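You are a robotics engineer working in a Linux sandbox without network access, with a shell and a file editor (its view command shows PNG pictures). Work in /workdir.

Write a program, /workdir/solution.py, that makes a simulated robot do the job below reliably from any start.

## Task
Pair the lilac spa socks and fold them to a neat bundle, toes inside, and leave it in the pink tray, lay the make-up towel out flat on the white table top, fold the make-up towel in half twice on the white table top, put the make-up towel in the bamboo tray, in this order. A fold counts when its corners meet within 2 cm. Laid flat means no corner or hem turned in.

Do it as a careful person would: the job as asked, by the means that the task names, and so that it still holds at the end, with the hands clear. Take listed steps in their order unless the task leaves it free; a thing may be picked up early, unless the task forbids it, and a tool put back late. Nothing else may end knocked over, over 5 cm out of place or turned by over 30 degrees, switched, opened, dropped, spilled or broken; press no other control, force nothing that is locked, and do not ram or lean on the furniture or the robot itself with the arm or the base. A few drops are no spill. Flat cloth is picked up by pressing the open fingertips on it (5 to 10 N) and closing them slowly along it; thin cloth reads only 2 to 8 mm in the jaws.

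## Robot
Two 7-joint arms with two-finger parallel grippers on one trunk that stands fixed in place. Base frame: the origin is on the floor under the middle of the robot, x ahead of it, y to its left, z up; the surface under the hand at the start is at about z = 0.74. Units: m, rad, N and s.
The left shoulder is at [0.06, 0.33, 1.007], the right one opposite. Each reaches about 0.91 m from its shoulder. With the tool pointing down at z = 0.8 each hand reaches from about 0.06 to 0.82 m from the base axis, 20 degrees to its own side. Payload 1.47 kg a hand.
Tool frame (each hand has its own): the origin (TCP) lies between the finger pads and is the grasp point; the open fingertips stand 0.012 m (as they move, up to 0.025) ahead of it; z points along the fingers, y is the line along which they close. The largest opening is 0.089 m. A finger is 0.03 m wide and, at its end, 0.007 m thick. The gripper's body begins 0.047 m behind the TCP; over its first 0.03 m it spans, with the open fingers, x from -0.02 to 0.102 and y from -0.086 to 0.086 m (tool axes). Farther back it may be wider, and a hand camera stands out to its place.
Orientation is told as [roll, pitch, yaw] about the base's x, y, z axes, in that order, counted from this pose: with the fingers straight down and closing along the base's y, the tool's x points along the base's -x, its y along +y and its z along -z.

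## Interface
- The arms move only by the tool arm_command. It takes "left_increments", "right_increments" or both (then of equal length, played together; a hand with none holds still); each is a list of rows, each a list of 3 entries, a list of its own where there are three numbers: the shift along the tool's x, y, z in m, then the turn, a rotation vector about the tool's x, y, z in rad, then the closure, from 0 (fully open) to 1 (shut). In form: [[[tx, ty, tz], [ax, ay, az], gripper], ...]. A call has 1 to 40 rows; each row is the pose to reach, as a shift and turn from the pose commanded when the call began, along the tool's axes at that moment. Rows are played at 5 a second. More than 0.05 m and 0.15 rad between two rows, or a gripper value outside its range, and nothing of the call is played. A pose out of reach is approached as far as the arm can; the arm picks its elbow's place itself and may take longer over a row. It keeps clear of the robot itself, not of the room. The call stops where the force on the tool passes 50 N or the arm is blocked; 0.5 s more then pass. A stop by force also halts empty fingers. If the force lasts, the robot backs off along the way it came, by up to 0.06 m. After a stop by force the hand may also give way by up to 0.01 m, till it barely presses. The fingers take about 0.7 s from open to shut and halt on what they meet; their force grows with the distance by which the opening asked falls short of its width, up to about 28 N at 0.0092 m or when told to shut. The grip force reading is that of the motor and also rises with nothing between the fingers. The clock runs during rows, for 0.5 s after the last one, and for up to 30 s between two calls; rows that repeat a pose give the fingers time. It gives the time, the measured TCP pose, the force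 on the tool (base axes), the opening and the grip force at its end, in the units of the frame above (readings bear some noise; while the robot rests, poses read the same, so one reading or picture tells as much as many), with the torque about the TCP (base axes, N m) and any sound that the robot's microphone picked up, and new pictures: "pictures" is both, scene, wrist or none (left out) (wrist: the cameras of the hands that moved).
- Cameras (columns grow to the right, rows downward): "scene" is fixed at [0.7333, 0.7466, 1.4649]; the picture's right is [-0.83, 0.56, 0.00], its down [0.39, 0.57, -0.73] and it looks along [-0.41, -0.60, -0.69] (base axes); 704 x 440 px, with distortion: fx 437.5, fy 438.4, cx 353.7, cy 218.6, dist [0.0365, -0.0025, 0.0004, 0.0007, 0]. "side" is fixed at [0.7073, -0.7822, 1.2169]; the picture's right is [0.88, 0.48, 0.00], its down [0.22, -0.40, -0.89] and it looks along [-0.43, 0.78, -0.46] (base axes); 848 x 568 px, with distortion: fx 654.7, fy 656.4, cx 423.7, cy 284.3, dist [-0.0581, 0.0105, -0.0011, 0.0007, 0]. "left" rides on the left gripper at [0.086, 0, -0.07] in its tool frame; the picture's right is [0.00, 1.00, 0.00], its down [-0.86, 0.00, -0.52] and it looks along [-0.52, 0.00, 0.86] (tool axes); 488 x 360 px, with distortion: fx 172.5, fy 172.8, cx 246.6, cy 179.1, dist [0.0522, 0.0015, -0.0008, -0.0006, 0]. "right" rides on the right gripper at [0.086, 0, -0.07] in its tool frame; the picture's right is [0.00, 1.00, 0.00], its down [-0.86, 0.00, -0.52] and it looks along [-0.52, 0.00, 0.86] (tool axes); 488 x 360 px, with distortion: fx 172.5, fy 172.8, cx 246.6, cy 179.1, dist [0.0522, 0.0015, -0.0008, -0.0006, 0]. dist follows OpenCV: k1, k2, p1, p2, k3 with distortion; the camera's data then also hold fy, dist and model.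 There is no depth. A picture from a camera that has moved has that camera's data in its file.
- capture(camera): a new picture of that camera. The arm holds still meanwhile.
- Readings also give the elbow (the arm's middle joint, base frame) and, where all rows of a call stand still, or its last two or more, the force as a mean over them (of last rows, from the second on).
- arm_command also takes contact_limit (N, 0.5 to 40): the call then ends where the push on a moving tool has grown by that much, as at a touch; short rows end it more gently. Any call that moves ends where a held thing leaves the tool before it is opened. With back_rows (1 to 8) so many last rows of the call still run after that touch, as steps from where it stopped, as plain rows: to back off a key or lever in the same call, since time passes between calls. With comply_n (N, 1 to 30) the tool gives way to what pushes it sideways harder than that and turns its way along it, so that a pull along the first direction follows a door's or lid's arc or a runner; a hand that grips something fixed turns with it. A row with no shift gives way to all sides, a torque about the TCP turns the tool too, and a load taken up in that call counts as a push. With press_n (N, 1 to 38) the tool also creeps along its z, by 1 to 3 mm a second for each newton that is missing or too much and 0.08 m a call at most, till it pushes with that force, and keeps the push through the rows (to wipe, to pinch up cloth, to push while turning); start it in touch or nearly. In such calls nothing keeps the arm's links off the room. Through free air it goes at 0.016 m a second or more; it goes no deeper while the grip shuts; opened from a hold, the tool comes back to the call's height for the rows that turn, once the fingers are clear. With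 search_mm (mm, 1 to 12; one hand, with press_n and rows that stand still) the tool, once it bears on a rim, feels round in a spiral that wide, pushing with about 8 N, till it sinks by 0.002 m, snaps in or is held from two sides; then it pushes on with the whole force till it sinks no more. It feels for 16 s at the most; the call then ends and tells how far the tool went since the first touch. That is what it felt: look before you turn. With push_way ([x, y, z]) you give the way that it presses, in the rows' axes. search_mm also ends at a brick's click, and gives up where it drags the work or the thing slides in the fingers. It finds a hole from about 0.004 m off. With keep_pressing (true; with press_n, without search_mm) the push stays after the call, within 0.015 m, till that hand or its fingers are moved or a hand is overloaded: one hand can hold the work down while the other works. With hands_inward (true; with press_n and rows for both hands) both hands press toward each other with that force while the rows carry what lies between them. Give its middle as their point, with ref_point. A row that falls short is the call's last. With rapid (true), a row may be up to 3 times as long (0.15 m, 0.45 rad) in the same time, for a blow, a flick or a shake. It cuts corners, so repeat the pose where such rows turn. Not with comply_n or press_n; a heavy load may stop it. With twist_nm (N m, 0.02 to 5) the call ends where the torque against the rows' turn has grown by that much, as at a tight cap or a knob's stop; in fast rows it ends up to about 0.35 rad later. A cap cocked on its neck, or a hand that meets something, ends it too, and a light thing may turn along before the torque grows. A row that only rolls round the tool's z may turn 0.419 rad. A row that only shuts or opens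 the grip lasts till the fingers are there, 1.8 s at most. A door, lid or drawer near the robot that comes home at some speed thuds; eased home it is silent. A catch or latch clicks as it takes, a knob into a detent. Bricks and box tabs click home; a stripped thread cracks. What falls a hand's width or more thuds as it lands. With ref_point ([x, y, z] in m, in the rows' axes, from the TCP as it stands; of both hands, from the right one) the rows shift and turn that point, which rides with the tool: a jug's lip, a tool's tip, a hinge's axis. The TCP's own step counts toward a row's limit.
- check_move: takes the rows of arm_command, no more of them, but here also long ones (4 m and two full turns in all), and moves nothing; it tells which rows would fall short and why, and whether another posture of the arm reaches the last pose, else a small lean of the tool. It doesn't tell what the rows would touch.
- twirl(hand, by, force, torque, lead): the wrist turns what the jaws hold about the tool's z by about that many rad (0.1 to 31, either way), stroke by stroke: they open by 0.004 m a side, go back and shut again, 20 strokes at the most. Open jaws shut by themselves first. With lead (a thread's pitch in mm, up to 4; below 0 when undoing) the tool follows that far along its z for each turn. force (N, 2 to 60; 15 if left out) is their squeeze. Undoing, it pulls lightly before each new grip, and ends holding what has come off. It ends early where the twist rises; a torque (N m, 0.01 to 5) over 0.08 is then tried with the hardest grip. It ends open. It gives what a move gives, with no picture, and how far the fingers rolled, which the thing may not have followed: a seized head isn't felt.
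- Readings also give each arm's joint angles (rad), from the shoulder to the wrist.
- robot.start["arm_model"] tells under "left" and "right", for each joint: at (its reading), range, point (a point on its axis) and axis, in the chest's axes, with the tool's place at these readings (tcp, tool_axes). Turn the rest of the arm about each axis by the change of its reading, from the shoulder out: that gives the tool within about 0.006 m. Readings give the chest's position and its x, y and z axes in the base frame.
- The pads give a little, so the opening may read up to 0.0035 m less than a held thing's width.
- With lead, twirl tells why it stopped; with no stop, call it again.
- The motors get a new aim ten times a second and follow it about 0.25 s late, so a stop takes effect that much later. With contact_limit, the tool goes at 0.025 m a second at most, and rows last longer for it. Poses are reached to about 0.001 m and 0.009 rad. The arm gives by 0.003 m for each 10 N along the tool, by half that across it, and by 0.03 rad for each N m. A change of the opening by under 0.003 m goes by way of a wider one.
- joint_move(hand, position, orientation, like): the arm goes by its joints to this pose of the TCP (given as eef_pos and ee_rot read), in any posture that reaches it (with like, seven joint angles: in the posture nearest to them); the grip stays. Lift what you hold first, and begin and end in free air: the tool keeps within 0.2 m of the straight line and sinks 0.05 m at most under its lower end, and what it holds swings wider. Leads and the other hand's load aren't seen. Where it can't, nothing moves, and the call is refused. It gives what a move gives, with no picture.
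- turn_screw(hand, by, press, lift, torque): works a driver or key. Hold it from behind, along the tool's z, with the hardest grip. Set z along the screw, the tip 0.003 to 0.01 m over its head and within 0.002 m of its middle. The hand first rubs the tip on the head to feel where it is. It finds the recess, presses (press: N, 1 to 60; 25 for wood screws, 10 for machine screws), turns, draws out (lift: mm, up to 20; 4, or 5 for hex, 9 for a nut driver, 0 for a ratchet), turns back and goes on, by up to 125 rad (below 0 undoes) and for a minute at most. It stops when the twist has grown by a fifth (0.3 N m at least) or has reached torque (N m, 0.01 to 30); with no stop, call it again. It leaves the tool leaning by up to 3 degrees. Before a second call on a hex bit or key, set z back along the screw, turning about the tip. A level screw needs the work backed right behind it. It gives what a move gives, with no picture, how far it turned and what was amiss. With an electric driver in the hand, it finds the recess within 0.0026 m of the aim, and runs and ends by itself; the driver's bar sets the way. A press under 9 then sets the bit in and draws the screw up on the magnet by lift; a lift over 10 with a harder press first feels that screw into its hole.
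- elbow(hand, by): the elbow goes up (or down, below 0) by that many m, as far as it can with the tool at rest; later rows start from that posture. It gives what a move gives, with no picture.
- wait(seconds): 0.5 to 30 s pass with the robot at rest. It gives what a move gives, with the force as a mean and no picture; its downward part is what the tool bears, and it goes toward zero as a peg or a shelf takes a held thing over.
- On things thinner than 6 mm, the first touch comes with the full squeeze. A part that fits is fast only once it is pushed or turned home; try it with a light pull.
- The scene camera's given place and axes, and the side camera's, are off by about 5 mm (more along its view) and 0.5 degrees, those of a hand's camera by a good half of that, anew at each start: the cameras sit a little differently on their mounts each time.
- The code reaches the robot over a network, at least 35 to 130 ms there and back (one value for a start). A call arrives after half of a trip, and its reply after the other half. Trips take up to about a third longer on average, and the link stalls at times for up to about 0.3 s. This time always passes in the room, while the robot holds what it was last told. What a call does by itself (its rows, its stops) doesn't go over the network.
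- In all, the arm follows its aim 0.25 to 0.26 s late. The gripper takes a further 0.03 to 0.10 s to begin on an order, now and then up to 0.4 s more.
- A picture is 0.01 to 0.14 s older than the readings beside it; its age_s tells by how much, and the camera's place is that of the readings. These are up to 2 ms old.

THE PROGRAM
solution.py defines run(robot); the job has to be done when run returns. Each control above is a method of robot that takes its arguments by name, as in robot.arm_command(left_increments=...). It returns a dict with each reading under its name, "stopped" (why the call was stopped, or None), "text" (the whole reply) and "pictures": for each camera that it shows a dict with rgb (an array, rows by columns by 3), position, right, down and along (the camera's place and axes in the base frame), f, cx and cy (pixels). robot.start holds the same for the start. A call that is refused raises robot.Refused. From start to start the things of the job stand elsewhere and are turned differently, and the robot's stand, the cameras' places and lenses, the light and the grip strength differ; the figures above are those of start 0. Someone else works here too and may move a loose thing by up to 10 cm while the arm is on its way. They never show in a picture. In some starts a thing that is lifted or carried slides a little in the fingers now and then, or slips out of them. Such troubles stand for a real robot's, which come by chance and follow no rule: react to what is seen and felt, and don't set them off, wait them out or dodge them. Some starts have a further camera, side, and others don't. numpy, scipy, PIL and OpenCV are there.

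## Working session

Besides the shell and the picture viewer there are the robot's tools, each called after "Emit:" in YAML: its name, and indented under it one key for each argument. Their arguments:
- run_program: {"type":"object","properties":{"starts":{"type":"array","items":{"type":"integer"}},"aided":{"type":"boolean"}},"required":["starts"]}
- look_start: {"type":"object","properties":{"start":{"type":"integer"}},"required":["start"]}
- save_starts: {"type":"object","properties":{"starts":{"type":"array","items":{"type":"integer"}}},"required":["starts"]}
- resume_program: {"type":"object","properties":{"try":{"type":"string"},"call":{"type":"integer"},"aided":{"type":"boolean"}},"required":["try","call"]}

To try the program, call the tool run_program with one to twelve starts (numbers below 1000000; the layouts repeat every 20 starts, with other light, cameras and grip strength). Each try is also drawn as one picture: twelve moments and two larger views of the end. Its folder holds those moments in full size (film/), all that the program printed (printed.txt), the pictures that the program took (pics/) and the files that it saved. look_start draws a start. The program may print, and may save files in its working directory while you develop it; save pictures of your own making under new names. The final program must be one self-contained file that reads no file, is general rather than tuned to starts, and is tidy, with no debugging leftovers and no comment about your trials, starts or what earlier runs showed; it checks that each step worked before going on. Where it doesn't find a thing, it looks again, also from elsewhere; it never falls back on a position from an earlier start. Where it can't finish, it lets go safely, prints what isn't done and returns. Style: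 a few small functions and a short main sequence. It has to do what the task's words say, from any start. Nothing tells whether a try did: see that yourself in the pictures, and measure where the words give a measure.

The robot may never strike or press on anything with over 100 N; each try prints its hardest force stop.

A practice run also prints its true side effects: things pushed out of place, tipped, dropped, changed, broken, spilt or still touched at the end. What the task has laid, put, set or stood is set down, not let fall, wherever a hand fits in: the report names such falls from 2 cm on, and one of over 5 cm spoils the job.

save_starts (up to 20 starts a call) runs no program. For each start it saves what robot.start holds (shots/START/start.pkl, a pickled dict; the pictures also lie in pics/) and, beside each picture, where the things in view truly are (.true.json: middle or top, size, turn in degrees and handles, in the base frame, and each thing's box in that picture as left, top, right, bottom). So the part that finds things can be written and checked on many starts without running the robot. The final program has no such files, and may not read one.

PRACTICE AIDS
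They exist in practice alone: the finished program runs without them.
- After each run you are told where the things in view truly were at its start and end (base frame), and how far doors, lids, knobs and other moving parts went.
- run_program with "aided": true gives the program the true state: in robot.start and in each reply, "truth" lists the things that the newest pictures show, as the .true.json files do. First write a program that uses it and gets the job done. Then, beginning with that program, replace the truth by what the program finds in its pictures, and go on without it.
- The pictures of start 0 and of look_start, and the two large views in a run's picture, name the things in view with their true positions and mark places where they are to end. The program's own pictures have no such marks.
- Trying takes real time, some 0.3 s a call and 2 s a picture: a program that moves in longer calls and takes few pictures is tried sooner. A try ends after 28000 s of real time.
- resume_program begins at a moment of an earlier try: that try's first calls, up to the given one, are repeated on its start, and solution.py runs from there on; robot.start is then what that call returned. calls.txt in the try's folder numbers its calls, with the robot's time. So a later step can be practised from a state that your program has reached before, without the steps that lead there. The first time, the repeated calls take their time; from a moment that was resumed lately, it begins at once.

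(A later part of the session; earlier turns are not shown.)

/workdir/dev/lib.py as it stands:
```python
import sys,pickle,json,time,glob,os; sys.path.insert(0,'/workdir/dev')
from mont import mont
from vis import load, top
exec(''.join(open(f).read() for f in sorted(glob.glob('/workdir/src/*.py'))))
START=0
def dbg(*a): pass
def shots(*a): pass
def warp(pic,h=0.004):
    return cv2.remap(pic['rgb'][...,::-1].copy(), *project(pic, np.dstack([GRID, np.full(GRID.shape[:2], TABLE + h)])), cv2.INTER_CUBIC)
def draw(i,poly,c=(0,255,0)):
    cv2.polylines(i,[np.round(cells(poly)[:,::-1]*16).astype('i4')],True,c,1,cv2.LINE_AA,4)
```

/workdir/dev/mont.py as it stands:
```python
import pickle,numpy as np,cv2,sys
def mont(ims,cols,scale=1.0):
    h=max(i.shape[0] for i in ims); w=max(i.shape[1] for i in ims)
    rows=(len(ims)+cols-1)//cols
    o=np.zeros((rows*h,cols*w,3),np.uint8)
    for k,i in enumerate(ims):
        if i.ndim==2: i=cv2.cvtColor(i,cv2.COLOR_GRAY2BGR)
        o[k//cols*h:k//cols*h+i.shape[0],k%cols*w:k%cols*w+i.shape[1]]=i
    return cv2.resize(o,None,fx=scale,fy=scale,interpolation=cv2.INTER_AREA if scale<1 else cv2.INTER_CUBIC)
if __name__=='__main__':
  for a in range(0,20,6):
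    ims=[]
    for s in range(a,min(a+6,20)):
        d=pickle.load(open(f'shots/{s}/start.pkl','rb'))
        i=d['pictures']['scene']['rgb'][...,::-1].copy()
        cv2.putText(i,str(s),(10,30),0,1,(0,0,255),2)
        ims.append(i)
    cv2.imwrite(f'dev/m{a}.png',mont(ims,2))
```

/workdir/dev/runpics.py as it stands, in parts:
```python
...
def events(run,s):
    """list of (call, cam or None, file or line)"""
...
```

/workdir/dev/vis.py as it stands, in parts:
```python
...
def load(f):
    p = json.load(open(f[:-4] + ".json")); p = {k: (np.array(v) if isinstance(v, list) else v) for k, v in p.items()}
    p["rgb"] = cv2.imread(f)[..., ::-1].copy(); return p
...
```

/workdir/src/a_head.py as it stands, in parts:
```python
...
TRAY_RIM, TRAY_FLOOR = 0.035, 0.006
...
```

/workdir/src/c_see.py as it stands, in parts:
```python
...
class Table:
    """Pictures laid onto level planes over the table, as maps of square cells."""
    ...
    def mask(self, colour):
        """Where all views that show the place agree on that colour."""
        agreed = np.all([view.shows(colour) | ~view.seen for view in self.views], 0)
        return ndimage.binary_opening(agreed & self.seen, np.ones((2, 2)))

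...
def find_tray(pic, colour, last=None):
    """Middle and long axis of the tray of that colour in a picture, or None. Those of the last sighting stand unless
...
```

View /workdir/dev/b.png

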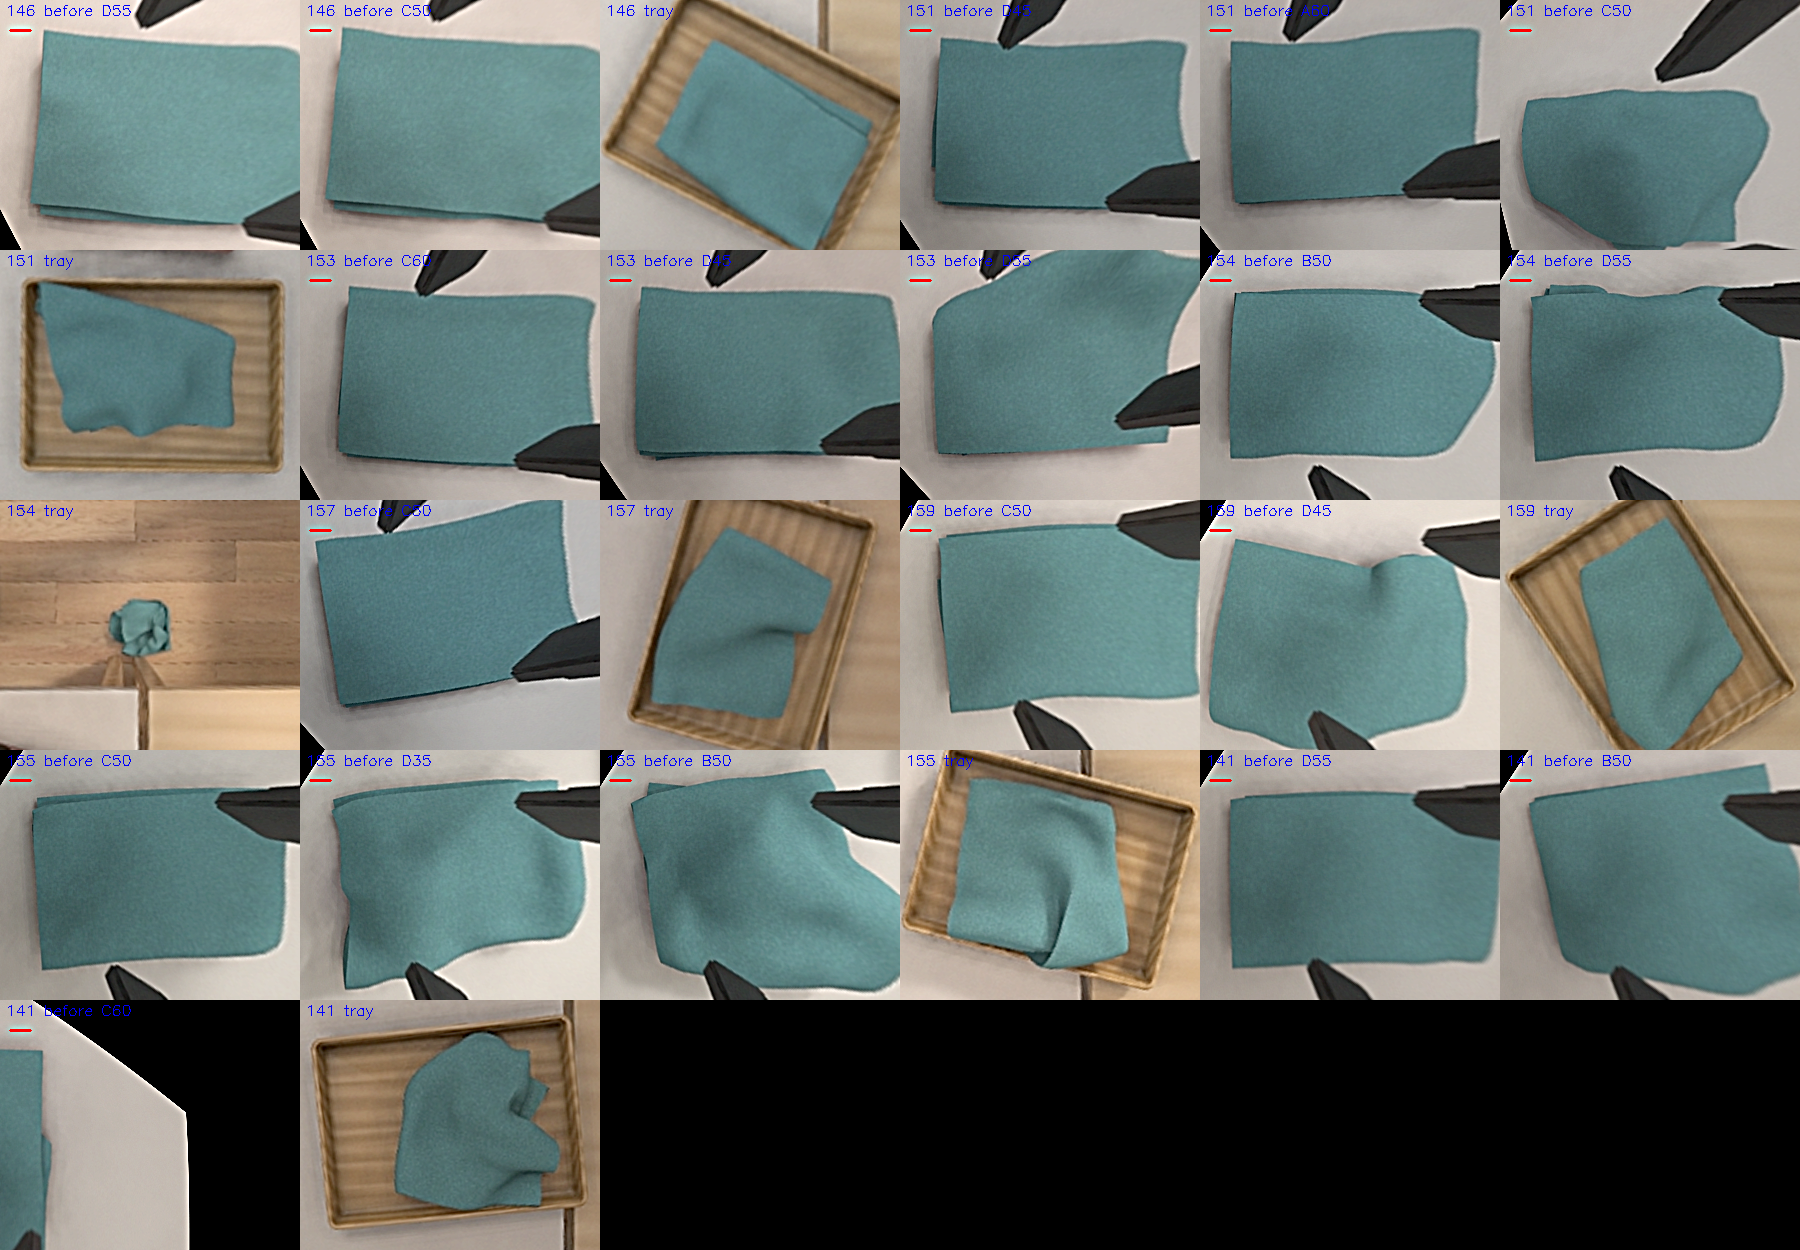

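View /workdir/dev/a.png

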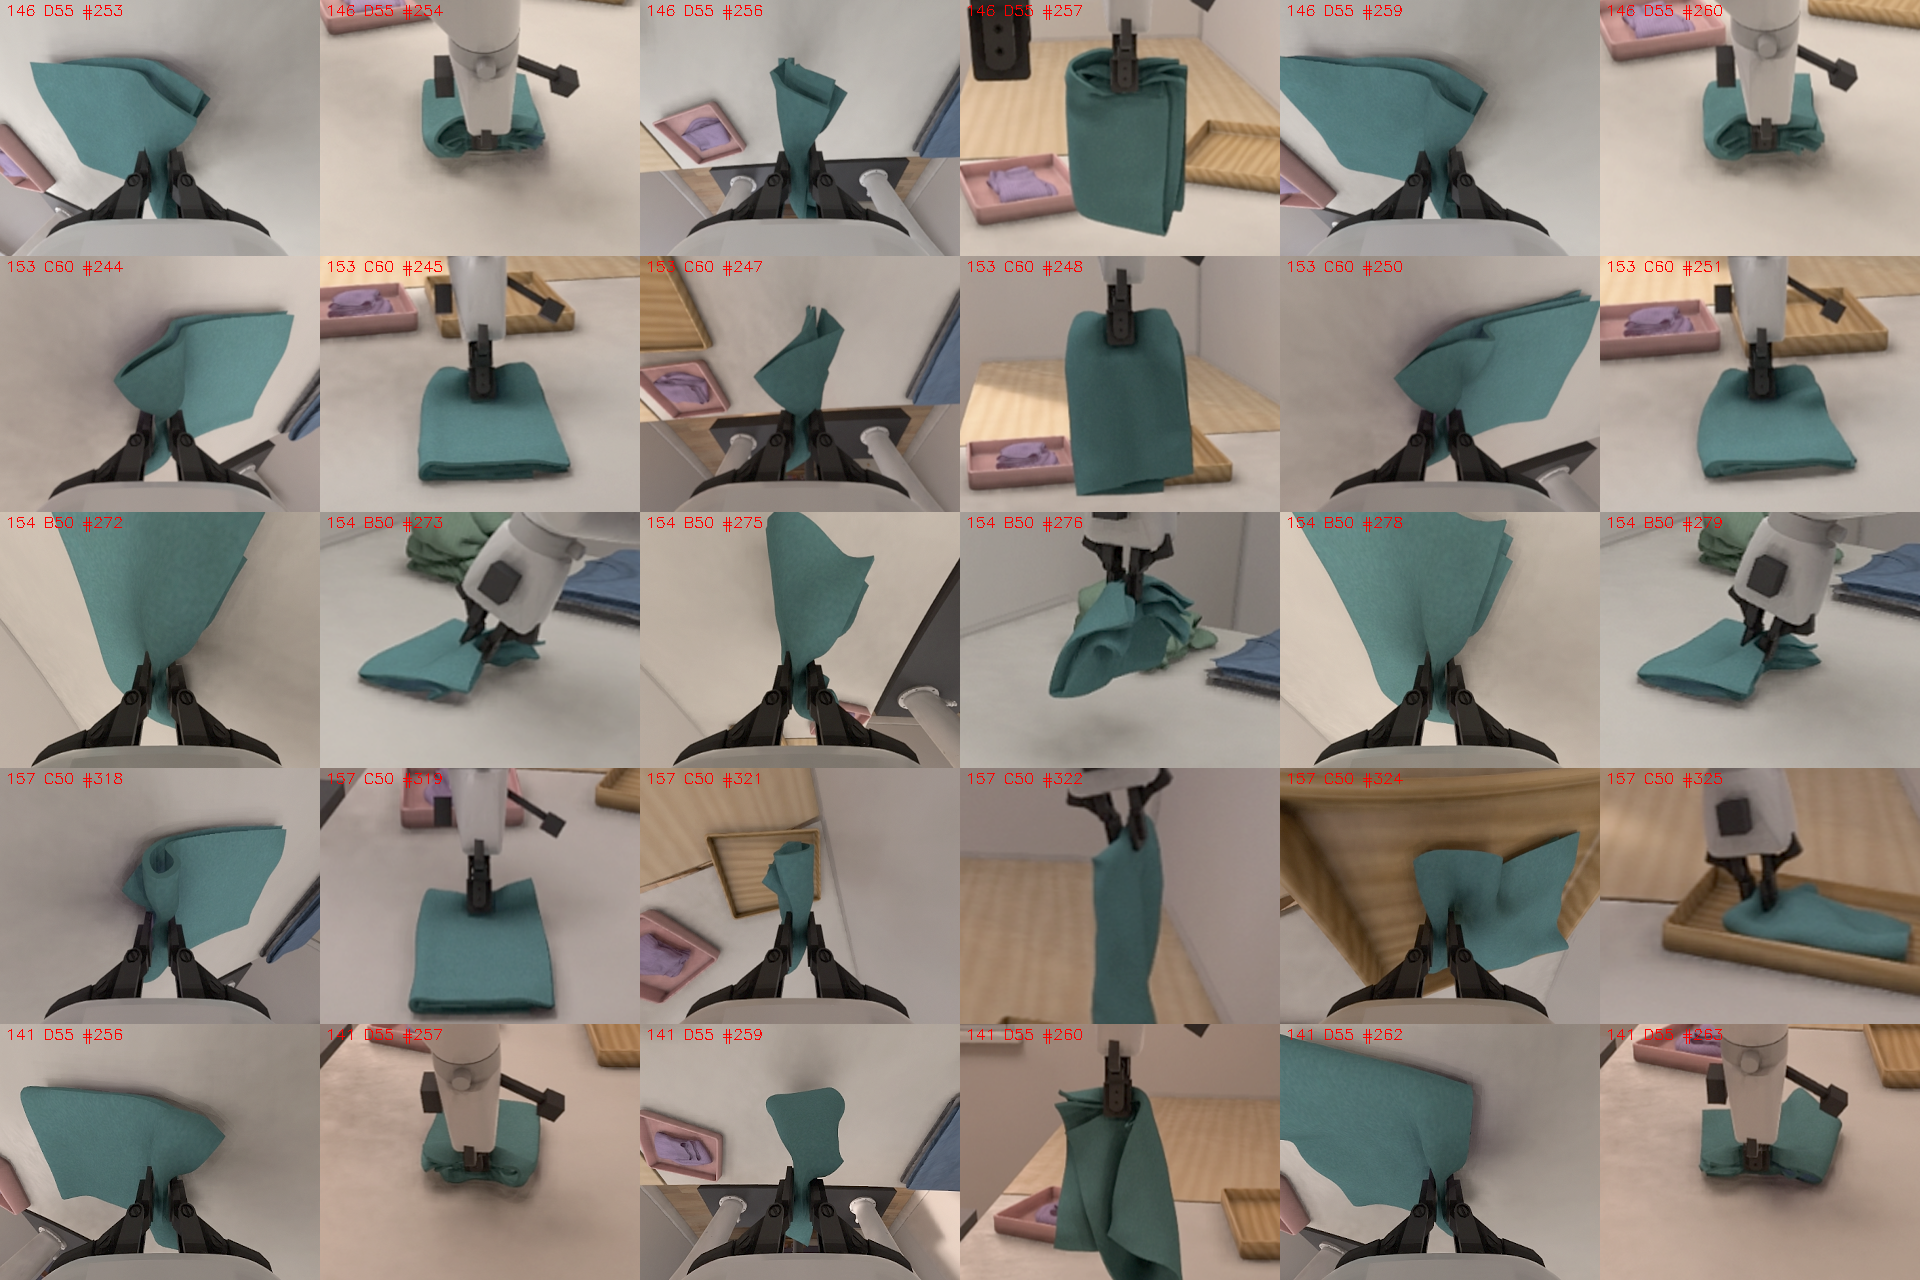

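```bash
cd /workdir; cat dev/f2.py; python dev/f2.py 015 142 157 159 146 154 151 155 150 141 153 140 145
```

```text
import re,sys
for s in sys.argv[2:]:
    L=open(f'/workdir/runs/{sys.argv[1]}_start{s}/log.txt').read().split('VARIANT')[1].split('\n')
    for i,l in enumerate(L):
        if l.startswith('THICK') and l.split()[2]=='0.0' and L[i+1].startswith('  #'):
            th=[L[i-1].split()[1],l.split()[1]]
            nxt=[m for m in L[i:] if m.startswith('LOOK')]
            w=[re.findall(r'w=(\S+) g=(\S+)',m) for m in L[i+1:i+12] if ' arm ' in m][:4]
            print(s,L[i+1].split()[0],th,' | '.join(' '.join(f'{1000*float(a):.1f}/{float(b):.0f}' for a,b in x) for x in w),'->',nxt[0][5:40] if nxt else '')
142 #196 ['0.0048', '0.0044'] 7.3/3 6.9/6 | 4.3/28 6.7/5 | 4.3/28 6.7/4 | 4.3/28 6.7/4 -> 210 1 0.0673 0.299 0.234 0.96 [(90,
142 #230 ['0.0075', '0.008'] 8.6/24 7.0/4 | 8.6/23 4.6/28 | 8.6/24 4.6/27 | 8.1/22 4.6/28 -> 245 2 0.0461 0.264 0.237 0.73 [(93,
142 #409 ['0.0045', '0.0047'] 6.3/4 6.5/4 | 6.3/4 6.0/4 | 6.3/4 6.0/4 | 6.3/3 6.0/4 -> 423 1 0.067 0.297 0.233 0.97 [(93, 
142 #443 ['0.0072', '0.0079'] 8.8/24 8.3/6 -> 
157 #248 ['0.0047', '0.0046'] 6.3/4 7.0/4 | 6.3/4 6.3/3 | 6.3/5 6.3/3 | 6.3/3 6.3/2 -> 262 1 0.0655 0.294 0.23 0.97 [(99, 
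157 #282 ['0.0071', '0.0075'] 8.7/25 10.8/17 | 8.6/25 7.3/19 | 8.6/24 7.3/19 | 8.2/23 6.8/18 -> 297 2 0.0347 0.229 0.155 0.98 [(85,
159 #162 ['0.0053', '0.0049'] 8.2/3 8.0/3 | 4.4/22 4.7/24 | 4.4/22 4.7/24 | 4.4/22 4.7/23 -> 176 1 0.067 0.298 0.23 0.98 [(93, 1
159 #196 ['0.0076', '0.0074'] 8.9/25 10.7/23 | 8.9/25 9.6/20 | 8.9/25 9.3/20 | 8.4/25 8.8/18 -> 210 2 0.0363 0.231 0.163 0.96 [(99,
146 #186 ['0.0048', '0.0047'] 8.1/3 6.5/5 | 4.2/26 6.6/4 | 4.2/26 6.6/4 | 4.2/26 6.6/4 -> 200 1 0.0665 0.298 0.226 0.99 [(94,
146 #220 ['0.0066', '0.0078'] 8.7/26 9.9/27 | 8.7/26 9.9/26 | 8.7/26 9.3/26 | 8.4/24 8.6/24 -> 235 2 0.0342 0.227 0.154 0.98 [(91,
154 #205 ['0.0048', '0.0046'] 8.0/3 8.2/3 | 4.3/20 4.8/20 | 4.3/20 4.8/21 | 4.3/20 4.8/20 -> 219 1 0.0659 0.294 0.232 0.96 [(100
154 #239 ['0.0072', '0.0079'] 8.7/4 8.5/18 | 8.0/3 8.5/18 | 8.0/2 8.5/18 | 4.8/21 7.4/17 -> 254 2 0.0333 0.228 0.15 0.97 [(101,
151 #204 ['0.0045', '0.0047'] 7.3/5 6.0/7 | 6.8/3 6.0/6 | 6.8/4 6.0/6 | 6.5/3 4.5/28 -> 218 1 0.0658 0.298 0.225 0.98 [(93,
151 #238 ['0.0073', '0.0079'] 8.7/26 4.9/28 | 8.7/25 4.9/28 | 8.7/26 4.9/27 | 7.9/25 4.4/28 -> 253 2 0.0419 0.249 0.227 0.74 [(85,
151 #346 ['0.0048', '0.0047'] 5.8/5 7.1/4 | 5.8/5 6.9/3 | 5.8/4 6.9/3 | 5.8/5 6.9/2 -> 360 1 0.0655 0.297 0.227 0.97 [(97,
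151 #380 ['0.0073', '0.008'] 8.8/29 10.9/28 | 8.8/28 9.3/26 | 8.8/28 9.3/26 | 7.9/28 8.8/24 -> 395 2 0.0353 0.225 0.161 0.97 [(94,
155 #203 ['0.0052', '0.0048'] 6.6/4 6.1/5 | 5.9/4 5.9/4 | 5.9/4 5.9/4 | 5.9/3 5.9/4 -> 218 1 0.0659 0.298 0.226 0.98 [(92,
155 #238 ['0.0076', '0.0078'] 8.8/16 11.6/19 | 8.8/17 7.3/16 | 8.8/16 7.3/16 | 8.6/15 7.3/16 -> 252 2 0.0354 0.226 0.16 0.98 [(95, 
150 #236 ['0.0047', '0.0044'] 7.1/4 8.2/4 | 4.4/28 4.4/27 | 4.4/28 4.4/27 | 4.4/28 4.4/27 -> 250 1 0.0663 0.296 0.233 0.96 [(95,
150 #272 ['0.0075', '0.008'] 7.8/26 8.1/6 | 7.0/26 6.7/3 | 7.0/26 6.7/3 | 6.9/25 4.5/28 -> 288 2 0.0412 0.251 0.216 0.76 [(91,
150 #441 ['0.0047', '0.0046'] 7.2/3 8.1/3 | 4.3/28 4.1/26 | 4.3/28 4.7/26 | 4.3/28 4.4/26 -> 455 1 0.067 0.302 0.229 0.97 [(94, 
150 #475 ['0.007', '0.008'] 8.9/24 8.0/3 | 8.9/24 4.5/24 | 8.9/24 4.5/25 | 8.4/22 4.5/24 -> 490 2 0.0464 0.261 0.247 0.72 [(78,
141 #166 ['0.0049', '0.0045'] 6.0/7 4.5/22 | 4.5/22 4.5/22 | 4.5/22 4.5/22 | 4.5/23 4.5/22 -> 180 1 0.0651 0.296 0.226 0.97 [(94,
141 #224 ['0.0079', '0.008'] 7.5/21 9.6/22 | 7.5/21 9.0/22 | 7.5/21 9.0/21 | 6.8/20 8.7/20 -> 238 2 0.0349 0.228 0.158 0.97 [(96,
153 #176 ['0.0048', '0.0045'] 7.4/4 7.1/4 | 6.8/3 6.7/3 | 6.8/3 6.7/3 | 6.8/2 6.7/3 -> 190 1 0.0656 0.294 0.229 0.98 [(97,
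153 #210 ['0.0069', '0.0076'] 9.0/25 10.2/23 | 9.0/25 10.2/23 | 9.1/25 9.6/23 | 8.4/24 9.2/21 -> 225 2 0.0348 0.227 0.158 0.97 [(90,
140 #198 ['0.0053', '0.0046'] 8.4/4 8.6/3 | 4.5/24 4.7/24 | 4.5/24 4.7/24 | 4.5/24 4.7/23 -> 212 1 0.0643 0.299 0.224 0.96 [(90,
140 #232 ['0.0079', '0.0076'] 8.5/27 4.4/27 | 8.5/27 4.4/27 | 8.5/27 4.4/27 | 7.9/27 4.4/27 -> 247 2 0.0384 0.243 0.215 0.73 [(97,
145 #207 ['0.0058', '0.0046'] 6.4/6 6.9/4 | 5.9/4 6.4/3 | 5.9/4 6.4/4 | 5.9/4 6.4/4 -> 221 1 0.0631 0.297 0.22 0.97 [(95, 
145 #265 ['0.0077', '0.0077'] 9.4/27 9.2/26 | 8.8/27 9.2/26 | 8.8/27 9.2/27 | 8.6/26 8.4/25 -> 279 2 0.0346 0.22 0.158 1.0 [(91, 4
145 #421 ['0.005', '0.0042'] 6.8/6 7.2/3 | 5.8/4 4.2/28 | 5.8/4 4.2/28 | 5.8/4 4.2/28 -> 435 1 0.0641 0.299 0.223 0.96 [(95,
145 #455 ['0.0075', '0.0077'] 8.9/25 6.8/9 | 8.9/25 6.0/7 | 8.9/24 6.0/6 | 8.3/24 6.0/6 -> 470 2 0.0401 0.242 0.231 0.72 [(89,
```

```bash
cd /workdir; cat dev/sum.sh; sh dev/sum.sh 015 142 150 140 145 | cut -c1-220
```

```text
r=$1; shift
for s in "$@"; do echo -n "== $s "; grep -v '^  #' runs/${r}_start$s/log.txt | awk '/VARIANT/{f=1} f' | grep -v 'THICK\|UNMOVED\|ROOM\|TIP\|PAIR\|SPAN\|HEMS\|FLAT\|SIGHT\|INSPECT\|OBLIQUE\|BARE\|TRAY wood [01]' | sed 's/np.float64//g; s/ \[(.*//; s/; the commanded.*//' | cut -c1-100 | tr '\n' '|' | sed 's/LOOK //g'; echo; done
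== 142 VARIANT (1, 0.0, 'D45')|92 0 0.0325 0.21 0.205 0.75|M|163 0 0.1244 0.453 0.299 0.92|184 0 0.1285 0.454 0.298 0.95|210 1 0.0673 0.299 0.234 0.96|245 2 0.0461 0.264 0.237 0.73|M|MISHAP no long hem of the towel shows
== 150 VARIANT (-1, 0.0, 'D35 C40 D45')|113 0 0.0332 0.215 0.207 0.75|M|MISHAP the fingers caught no cloth|165 0 0.0764 0.506 0.252 0.6|M|224 0 0.1286 0.455 0.3 0.94|250 1 0.0663 0.296 0.233 0.96|288 2 0.0412 0.251 0.216
== 140 VARIANT (1, 0.003, 'D45 C50 A60')|93 0 0.0334 0.224 0.199 0.75|M|164 0 0.1265 0.448 0.298 0.95|186 0 0.1278 0.448 0.296 0.96|212 1 0.0643 0.299 0.224 0.96|247 2 0.0384 0.243 0.215 0.73|M|MISHAP no long hem of the 
== 145 VARIANT (-1, 0.0, 'C40 D55 D35')|92 0 0.0313 0.207 0.198 0.76|M|174 0 0.1225 0.444 0.301 0.92|195 0 0.1285 0.446 0.301 0.96|221 1 0.0631 0.297 0.22 0.97|MISHAP the towel has been moved|247 2 0.0632 0.296 0.22 0.97
```

```bash
cd /workdir; cat dev/lg.py; python dev/lg.py runs/015_start154/log.txt 217 300 q | cut -c1-200; for s in $(seq 0 19); do python - <<EOF
import json,glob,math
f=sorted(glob.glob('shots/$s/pics/*scene.true.json'))[0]
d=json.load(open(f)); d=d if isinstance(d,list) else d.get('things',d)
for t in d:
    if 'bamboo' in t['name']:
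        c=t['centre']; print($s,c[:2],t.get('yaw'),'r=%.3f'%math.hypot(c[0]-0.06,c[1]-0.33),'radial=%d'%math.degrees(math.atan2(c[1]-0.33,c[0]-0.06)))
EOF
done
```

```text
import sys,re
# lg.py log from to
a=int(sys.argv[2]) if len(sys.argv)>2 else 0; b=int(sys.argv[3]) if len(sys.argv)>3 else 9999
n=0
for l in open(sys.argv[1]):
    m=re.match(r'  #(\d+) ',l)
    if m: n=int(m.group(1))
    if not a<=n<=b or 'capture' in l: continue
    l=re.sub(r'(-?\d+\.\d{3})\d+',r'\1',l.strip()); l=re.sub(r' [rq]=\[[^\]]*\]' if len(sys.argv)<5 else r' r=\[[^\]]*\]','',l).replace(', ',',').replace('np.float64','').replace('array','').replace('approached as far as the arm can','')
    print(l[:260])
#217 [349.8|1] arm 1  L p=[0.422,0.139,1.179] q=[0.4,-0.4,0.1,1.9,-0.1,1.4,0.5] F=[0.6,0.1,-0.9] w=0.088 g=0.0 R p=[0.421,-0.199,1.178] q=[0.7,-0.5,-0.2,2.0,-0.3,1.4,0.5] F=[-0.3,0.0,0.1] w=0.089 g=0.
LOOK 219 1 0.065 0.294 0.232 0.96 [(100,1),(90,2),(92,1),(92,3)]
#220 [355.1|5] arm 15  L p=[0.514,-0.036,1.076] q=[0.5,0.4,0.2,1.2,-0.1,1.5,-0.9] F=[-1.0,0.3,-0.5] w=0.088 g=0.1 R p=[0.378,-0.389,1.163] q=[0.6,-0.6,-0.5,1.9,-0.3,1.7,0.1] F=[-0.5,0.1,0.0] w=0.089 g
#222 [360.3|4] arm 21  L p=[0.515,-0.035,1.074] q=[0.7,0.4,-0.1,1.2,0.0,1.5,1.8] F=[-0.2,-0.2,-0.2] w=0.088 g=0.0 R p=[0.380,-0.391,1.164] q=[0.6,-0.6,-0.5,1.9,-0.3,1.7,0.1] F=[0.2,-0.1,0.6] w=0.089 g
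#223 [361.7|1] arm 4  L p=[0.514,-0.036,1.075] q=[0.8,0.4,-0.2,1.2,0.1,1.5,2.1] F=[0.4,-1.2,0.8] w=0.088 g=0.0 R p=[0.379,-0.389,1.165] q=[0.6,-0.6,-0.5,1.9,-0.3,1.8,0.1] F=[0.2,-0.4,-0.3] w=0.089 g=0
SIGHT [[0.301,0.242,0.956],[0.300,0.236,0.967]]
#225 [365.9|5] arm 12  L p=[0.38,0.389,1.164] q=[0.7,-0.6,-0.6,1.9,-0.3,1.8,0.2] F=[0.0,-0.6,0.0] w=0.088 g=0.1 R p=[0.588,-0.095,0.848] q=[0.7,0.5,-0.4,1.7,0.2,0.9,1.0] F=[-0.2,0.8,-0.4] w=0.089 g=0.
INSPECT [0.654,-0.149]
#227 [368.0|2] arm 3  R p=[0.666,-0.154,0.814] q=[0.6,0.7,-0.4,1.5,0.3,1.0,0.8] F=[0.5,0.6,0.1] w=0.089 g=0.0
OBLIQUE [0.654,-0.149]
#229 [370.9|3] arm 11  L p=[0.38,0.389,1.167] q=[0.7,-0.6,-0.6,1.9,-0.3,1.8,0.2] F=[-0.5,-0.3,0.9] w=0.088 g=0.1 R p=[0.408,-0.065,0.844] q=[1.3,0.1,-0.6,2.3,0.1,0.7,2.7] F=[0.0,-0.2,0.2] w=0.089 g=0.
INSPECT [0.364,-0.135]
#231 [373.1|2] arm 3  R p=[0.358,-0.146,0.814] q=[1.3,-0.1,-0.7,2.7,-0.2,0.6,2.8] F=[-1.1,-0.2,0.5] w=0.089 g=0.1
OBLIQUE [0.364,-0.135]
#233 [375.0|2] arm 6  R p=[0.364,-0.135,1.066] q=[1.2,-0.5,-0.5,2.1,-0.2,1.4,2.9] F=[-0.4,0.1,-0.2] w=0.089 g=0.0
#234 [378.2|5] arm 12  L p=[0.514,0.060,0.871] q=[0.7,0.3,-0.2,1.9,0.1,0.9,2.0] F=[-0.9,0.4,-1.3] w=0.05 g=0.1 R p=[0.506,-0.141,0.870] q=[1.2,0.3,-0.8,2.1,0.2,0.9,1.8] F=[0.6,-0.8,0.4] w=0.050 g=0.0
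UNMOVED left 0.007
UNMOVED right 0.007
#237 [381.3|5] arm 5  L p=[0.515,0.062,0.770] q=[0.8,0.5,-0.2,2.0,0.2,0.7,1.9] F=[0.9,0.4,2.3] w=0.05 g=0.0 R p=[0.505,-0.140,0.769] q=[1.1,0.5,-0.7,2.2,0.5,0.6,1.7] F=[-1.4,-0.3,5.5] w=0.05 g=0.4
#238 [382.7|5] arm 4 {'press_n': 6} L p=[0.515,0.063,0.769] q=[0.8,0.5,-0.2,2.0,0.2,0.6,1.9] F=[0.5,1.1,5.5] w=0.05 g=0.2 R p=[0.505,-0.140,0.769] q=[1.1,0.5,-0.7,2.2,0.5,0.6,1.7] F=[-0.1,-0.5,5.4] w=
THICK 0.007 0.0 [0. 0.]
THICK 0.007 0.0 [0. 0.]
#239 [390.9|36] arm 9 {'press_n': 6} L p=[0.515,0.061,0.771] q=[0.8,0.5,-0.2,2.0,0.2,0.7,1.9] F=[-0.6,-0.2,5.8] w=0.008 g=4.1 R p=[0.505,-0.140,0.772] q=[1.1,0.5,-0.7,2.2,0.5,0.6,1.7] F=[0.3,-0.1,4.6]
#240 [392.7|10] arm 2  L p=[0.516,0.062,0.780] q=[0.8,0.5,-0.2,2.0,0.2,0.7,1.9] F=[0.2,0.4,0.6] w=0.008 g=2.7 R p=[0.504,-0.140,0.781] q=[1.1,0.4,-0.7,2.2,0.5,0.7,1.7] F=[0.0,0.2,-0.1] w=0.008 g=18.1
#244 [395.2|9] arm 7  L p=[0.514,0.061,0.955] q=[0.8,0.2,-0.3,1.8,0.1,1.1,2.0] F=[0.4,0.6,-0.8] w=0.008 g=2.0 R p=[0.507,-0.137,0.954] q=[1.2,0.1,-0.8,2.0,0.1,1.1,2.0] F=[0.0,-0.1,0.2] w=0.008 g=18.2
#245 [397.5|10] arm 8  L p=[0.355,0.068,0.948] q=[0.8,0.1,-0.2,2.0,0.3,1.5,2.0] F=[0.1,-1.1,-1.1] w=0.004 g=20.8 R p=[0.347,-0.130,0.945] q=[1.2,-0.0,-0.8,2.1,0.2,1.5,2.0] F=[-0.1,0.6,0.0] w=0.007 g=1
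#247 [400.7|13] arm 12  L p=[0.581,0.056,0.777] q=[0.6,0.9,-0.3,1.2,0.3,1.4,1.8] F=[-1.6,0.9,2.2] w=0.004 g=21.5 R p=[0.573,-0.141,0.779] q=[0.8,0.9,-0.7,1.5,0.6,1.4,1.6] F=[-1.6,-0.6,4.1] w=0.007 g=1
#249 [404.0|11] arm 9  L p=[0.617,0.054,0.895] q=[0.5,0.9,-0.3,0.8,0.3,1.7,1.8] F=[0.2,-0.3,0.8] w=0.030 g=0.1 R p=[0.606,-0.143,0.898] q=[0.7,0.8,-0.7,1.2,0.5,1.7,1.7] F=[0.1,-0.1,-1.2] w=0.033 g=0.0
#250 [408.0|5] arm 17  L p=[0.419,0.141,1.179] q=[0.8,-0.4,-0.2,1.9,-0.2,1.4,0.6] F=[0.2,-0.7,0.8] w=0.088 g=0.1 R p=[0.422,-0.2,1.179] q=[1.2,-0.6,-0.5,2.0,-0.5,1.5,0.7] F=[-0.2,0.0,-0.3] w=0.088 g=0
#251 [409.9|2] joi 0 {'hand': 'right','position': [0.43,-0.25,1.18],'orientation': [0,0,3.141],'like': [0.2,-0.3,0,1.8,0,1.6,0.2]} L p=[0.420,0.141,1.179] q=[0.8,-0.4,-0.2,1.9,-0.2,1.4,0.6] F=[0.0,0.3
#252 [411.1|2] arm 3  L p=[0.423,0.138,1.179] q=[0.8,-0.4,-0.2,1.9,-0.2,1.4,0.7] F=[-0.6,-0.4,0.3] w=0.088 g=0.1 R p=[0.422,-0.199,1.178] q=[0.2,-0.5,0.1,2.0,-0.0,1.4,0.4] F=[0.4,0.1,-0.1] w=0.088 g=0
LOOK 254 2 0.033 0.228 0.15 0.97 [(101,1),(89,4),(99,6),(90,3)]
#255 [416.7|6] arm 21  L p=[0.496,-0.004,1.095] q=[0.8,0.2,-0.2,1.4,0.0,1.5,-1.9] F=[0.0,-0.2,-0.5] w=0.088 g=0.1 R p=[0.388,-0.353,1.167] q=[0.2,-0.5,-0.2,1.9,-0.1,1.6,0.0] F=[0.2,0.0,0.2] w=0.088 g=
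#256 [418.3|3] arm 5  L p=[0.512,-0.039,1.075] q=[0.8,0.4,-0.2,1.2,0.1,1.5,-2.5] F=[1.1,-0.2,0.0] w=0.088 g=0.0 R p=[0.380,-0.390,1.163] q=[0.1,-0.5,-0.2,1.9,-0.1,1.7,-0.1] F=[0.3,0.0,0.7] w=0.088 g=0
#258 [423.5|6] arm 21  L p=[0.512,-0.036,1.074] q=[1.1,0.4,-0.5,1.2,0.2,1.5,0.2] F=[0.8,0.0,-0.1] w=0.088 g=0.0 R p=[0.380,-0.390,1.166] q=[0.1,-0.5,-0.2,1.9,-0.1,1.7,-0.1] F=[0.4,-0.4,0.0] w=0.088 g=
#259 [424.7|2] arm 3  L p=[0.513,-0.038,1.074] q=[1.1,0.5,-0.6,1.2,0.3,1.6,0.5] F=[0.2,-0.1,0.1] w=0.088 g=0.1 R p=[0.379,-0.389,1.164] q=[0.1,-0.5,-0.2,1.9,-0.1,1.7,-0.1] F=[0.7,-0.5,0.4] w=0.088 g=0
SIGHT [[0.24,0.158,0.976],[0.242,0.156,0.959]]
#261 [429.1|4] arm 16  L p=[0.379,0.390,1.166] q=[1.0,-0.7,-0.7,1.9,-0.4,1.8,0.3] F=[0.6,-0.1,0.2] w=0.088 g=0.1 R p=[0.488,-0.074,0.844] q=[0.2,0.3,0.4,2.1,-0.1,0.8,2.8] F=[0.6,-0.6,-0.2] w=0.088 g=0
INSPECT [0.442,-0.145]
#263 [430.4|2] arm 3  R p=[0.435,-0.156,0.816] q=[0.1,0.1,0.4,2.4,-0.0,0.6,2.6] F=[-0.1,0.2,-0.3] w=0.088 g=0.0
OBLIQUE [0.442,-0.145]
#265 [432.3|2] arm 6  R p=[0.443,-0.143,1.061] q=[0.1,-0.2,0.3,2.0,0.1,1.4,2.5] F=[0.5,0.1,0.4] w=0.088 g=0.1
SIDE B50 0
#266 [436.3|5] arm 16  L p=[0.452,-0.037,0.881] q=[1.6,0.4,-0.9,1.9,0.4,0.9,-1.1] F=[-0.5,0.0,0.5] w=0.061 g=0.1 R p=[0.379,-0.390,1.169] q=[0.2,-0.5,-0.3,1.9,-0.1,1.7,-0.0] F=[-0.6,-0.3,1.1] w=0.088 
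UNMOVED left 0.002
#268 [438.3|4] arm 5  L p=[0.454,-0.038,0.776] q=[1.4,0.6,-0.7,2.0,0.6,0.7,-1.2] F=[-0.2,0.1,2.2] w=0.061 g=0.6
#269 [439.7|7] arm 4 {'press_n': 6} L p=[0.455,-0.038,0.774] q=[1.4,0.6,-0.7,2.0,0.6,0.7,-1.2] F=[0.0,0.6,3.6] w=0.061 g=1.3
THICK 0.016 0.012 [0. 0.]
#270 [442.7|21] arm 9 {'press_n': 6} L p=[0.476,-0.039,0.781] q=[1.7,0.7,-0.8,2.2,0.5,0.3,-1.0] F=[-2.3,0.4,7.7] w=0.014 g=20.5
#271 [443.7|7] arm 2  L p=[0.476,-0.037,0.788] q=[1.7,0.7,-0.9,2.2,0.5,0.3,-1.0] F=[-0.3,0.1,0.3] w=0.013 g=20.1
#274 [446.6|17] arm 10  L p=[0.500,-0.001,0.959] q=[1.5,0.5,-1.0,1.7,0.4,1.2,-1.2] F=[0.3,0.9,-0.5] w=0.012 g=17.5
#277 [451.0|23] arm 18  L p=[0.469,-0.000,0.789] q=[1.6,0.6,-0.9,2.2,0.6,0.5,-1.2] F=[0.2,0.6,3.2] w=0.011 g=15.8
#280 [452.1|4] arm 1  L p=[0.451,0.001,0.785] q=[1.6,0.5,-0.9,2.2,0.5,0.4,-1.2] F=[0.5,-0.4,0.1] w=0.04 g=0.1
#281 [454.5|5] arm 8  L p=[0.451,0.000,0.903] q=[2.0,0.3,-1.3,2.2,0.2,0.7,-1.0] F=[0.0,0.3,1.1] w=0.065 g=0.0
#282 [457.5|4] arm 12  L p=[0.424,0.140,1.181] q=[2.4,0.7,-2.3,1.9,0.5,1.5,0.0] F=[-0.9,-0.3,-0.2] w=0.089 g=0.0 R p=[0.421,-0.200,1.176] q=[0.4,-0.5,0.0,2.0,-0.1,1.4,0.4] F=[-0.3,0.7,-0.6] w=0.088 g=
#283 [461.4|4] joi 0 {'hand': 'left','position': [0.43,0.25,1.18],'orientation': [0,0,3.141],'like': [0.2,-0.3,0,1.8,0,1.6,0.2]} L p=[0.429,0.249,1.18] q=[0.2,-0.3,0.0,1.7,0.0,1.7,0.2] F=[-0.6,-0.5,0.
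#284 [462.6|1] arm 3  L p=[0.422,0.140,1.179] q=[0.3,-0.4,0.2,1.9,-0.1,1.4,0.5] F=[-0.7,-0.1,-0.2] w=0.089 g=0.1 R p=[0.422,-0.200,1.179] q=[0.4,-0.5,0.0,2.0,-0.1,1.4,0.4] F=[1.0,0.5,0.8] w=0.088 g=0.
LOOK 286 V 0.032 0.222 0.154 0.94
#287 [468.1|6] arm 21  L p=[0.494,0.026,1.094] q=[0.5,0.1,0.2,1.5,-0.1,1.4,-1.9] F=[-0.1,-0.3,-1.1] w=0.089 g=0.0 R p=[0.387,-0.352,1.166] q=[0.3,-0.5,-0.2,1.9,-0.1,1.6,0.1] F=[0.1,-0.8,-0.1] w=0.088 
#288 [469.7|3] arm 5  L p=[0.510,0.000,1.074] q=[0.4,0.3,0.3,1.4,-0.1,1.5,-2.5] F=[-0.3,-0.4,0.1] w=0.089 g=0.0 R p=[0.381,-0.389,1.166] q=[0.2,-0.5,-0.3,1.9,-0.1,1.7,-0.0] F=[-0.6,0.1,-0.1] w=0.088 g
#290 [474.9|7] arm 21  L p=[0.511,0.002,1.075] q=[0.6,0.3,-0.0,1.4,0.0,1.5,0.2] F=[-0.4,-0.5,0.4] w=0.089 g=0.0 R p=[0.379,-0.391,1.164] q=[0.3,-0.5,-0.3,1.9,-0.1,1.7,-0.0] F=[0.7,0.2,0.1] w=0.088 g=0
#291 [476.1|2] arm 3  L p=[0.511,0.001,1.075] q=[0.7,0.3,-0.0,1.4,0.0,1.5,0.6] F=[-0.7,-0.2,0.7] w=0.089 g=0.2 R p=[0.380,-0.389,1.164] q=[0.3,-0.5,-0.3,1.9,-0.1,1.7,-0.0] F=[0.5,1.0,-0.1] w=0.088 g=0
SIGHT [[0.234,0.164,0.928],[0.234,0.161,0.957]]
#293 [481.1|6] arm 16  L p=[0.378,0.389,1.165] q=[0.5,-0.5,-0.4,1.9,-0.2,1.7,0.1] F=[-0.8,-1.2,-0.3] w=0.089 g=0.1 R p=[0.488,-0.034,0.844] q=[0.4,0.3,0.3,2.0,-0.1,0.8,2.8] F=[0.2,-0.3,-0.6] w=0.088 g
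INSPECT [0.443,-0.105]
#295 [483.2|3] arm 3  R p=[0.436,-0.112,0.815] q=[0.3,0.1,0.2,2.4,-0.1,0.6,2.7] F=[0.2,0.4,-0.5] w=0.088 g=0.1
OBLIQUE [0.443,-0.105]
#297 [485.8|4] arm 6  R p=[0.444,-0.108,1.062] q=[0.3,-0.1,0.2,1.9,0.0,1.4,2.6] F=[0.2,0.1,-0.3] w=0.088 g=0.1
SIDE D55 1
#298 [490.4|6] arm 16  L p=[0.478,0.360,1.165] q=[0.9,-0.4,-0.7,1.8,-0.3,1.5,-1.4] F=[0.2,0.2,0.7] w=0.089 g=0.0 R p=[0.377,-0.388,1.165] q=[0.4,-0.5,-0.4,1.9,-0.2,1.7,0.0] F=[0.0,-1.3,-0.4] w=0.088 g
TRAY wood 0.6 [0.1   0.564] 0
#300 [495.8|7] arm 13  L p=[0.510,-0.089,0.877] q=[1.0,0.6,-0.4,1.4,0.2,1.1,0.6] F=[0.3,-0.3,-0.5] w=0.067 g=0.1 R p=[0.382,-0.389,1.165] q=[0.4,-0.5,-0.4,1.9,-0.2,1.7,0.0] F=[0.1,0.3,0.4] w=0.088 g=0Traceback (most recent call last):
  File "<stdin>", line 6, in <module>
KeyError: 'centre'
Traceback (most recent call last):
  File "<stdin>", line 6, in <module>
KeyError: 'centre'
Traceback (most recent call last):
  File "<stdin>", line 6, in <module>
KeyError: 'centre'
Traceback (most recent call last):
  File "<stdin>", line 6, in <module>
KeyError: 'centre'
Traceback (most recent call last):
  File "<stdin>", line 6, in <module>
KeyError: 'centre'
Traceback (most recent call last):
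  File "<stdin>", line 6, in <module>
KeyError: 'centre'
Traceback (most recent call last):
  File "<stdin>", line 6, in <module>
KeyError: 'centre'
Traceback (most recent call last):
  File "<stdin>", line 6, in <module>
KeyError: 'centre'
Traceback (most recent call last):
  File "<stdin>", line 6, in <module>
KeyError: 'centre'
Traceback (most recent call last):
  File "<stdin>", line 6, in <module>
KeyError: 'centre'
Traceback (most recent call last):
  File "<stdin>", line 6, in <module>
KeyError: 'centre'
Traceback (most recent call last):
  File "<stdin>", line 6, in <module>
KeyError: 'centre'
Traceback (most recent call last):
  File "<stdin>", line 6, in <module>
KeyError: 'centre'
Traceback (most recent call last):
  File "<stdin>", line 6, in <module>
KeyError: 'centre'
Traceback (most recent call last):
  File "<stdin>", line 6, in <module>
KeyError: 'centre'
Traceback (most recent call last):
  File "<stdin>", line 6, in <module>
KeyError: 'centre'
Traceback (most recent call last):
  File "<stdin>", line 6, in <module>
KeyError: 'centre'
Traceback (most recent call last):
  File "<stdin>", line 6, in <module>
KeyError: 'centre'
Traceback (most recent call last):
  File "<stdin>", line 6, in <module>
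KeyError: 'centre'
Traceback (most recent call last):
  File "<stdin>", line 6, in <module>
KeyError: 'centre'
```

```bash
cd /workdir; cat dev/runpics.py; cat shots/14/pics/*scene.true.json | head -c 1500; echo; cat > dev/t_tray.py <<'EOF'
exec(open('/workdir/dev/lib.py').read())
from runpics import *
def dbg(*a): print(*a)
ims=[]
for s,n in [('154',299),('142',80),('146',262)]:
    f=[l for m,c,l in events('015',s) if c=='left' and m<=n][-1]; p=load(f)
    T=Table([p],(TRAY_RIM-0.003,0.012)); i=warp(p,0.03); m=T.mask('wood'); j=i.copy(); j[m]=(0,0,255)
    find_tray(p,'wood')
    ims+=[i[:,400:],j[:,400:]]
cv2.imwrite('/workdir/dev/a.png',mont(ims,4))
EOF
python dev/t_tray.py
```

```text
import glob,re,os
def events(run,s):
    """list of (call, cam or None, file or line)"""
    d=f'/workdir/runs/{run}_start{s}/'; fs=[f for f in sorted(glob.glob(d+'pics/*.png')) if not os.path.basename(f).startswith('000')]; out=[]; n=0
    for l in open(d+'log.txt'):
        m=re.match(r'  #(\d+) (\w+)? ?(\w+)?',l)
        if m:
            n=int(m.group(1))
            if m.group(2)=='capture' and fs: out.append((n,m.group(3),fs.pop(0)))
        else: out.append((n,None,l))
    return out
{"time_s": 0.0, "things": [{"name": "pink tray", "top": [0.34, 0.474, 0.746], "size": [0.201, 0.181], "yaw": -106.0}, {"name": "lilac spa sock", "centre": [0.283, 0.133, 0.743], "corners": [[0.192, -0.047, 0.742], [0.273, -0.048, 0.745], [0.419, 0.264, 0.746], [0.362, 0.287, 0.745]], "top_z": 0.75, "box": [351, 137, 398, 212]}, {"name": "lilac spa sock", "centre": [0.559, 0.155, 0.743], "corners": [[0.469, -0.026, 0.742], [0.55, -0.027, 0.745], [0.694, 0.287, 0.746], [0.637, 0.31, 0.745]], "top_z": 0.75, "box": [276, 159, 330, 242]}, {"name": "make-up towel", "centre": [0.373, -0.199, 0.762], "corners":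 [[0.241, -0.202, 0.743], [0.407, -0.311, 0.768], [0.459, -0.151, 0.746], [0.328, -0.086, 0.755]], "top_z": 0.805, "box": [303, 104, 352, 142]}, {"name": "white table top", "top": [0.584, 0.0, 0.74], "size": [1.33, 0.79], "yaw": -90.0}, {"name": "bamboo tray", "top": [0.704, 0.654, 0.746], "size": [0.291, 0.211], "yaw": -81.0}, {"name": "pink tray", "centre": [0.34, 0.474, 0.757], "size": [0.215, 0.195, 0.035], "yaw": -106.0, "tilt": 0, "foot_top_z": [0.74, 0.775], "box": [366, 219, 438, 286]}]}
TRAY wood 0.6 [0.1   0.564] 0
TRAY wood 0.53 [0.1   0.464] 2
TRAY wood 0.09 [0.364 0.456] 128
```

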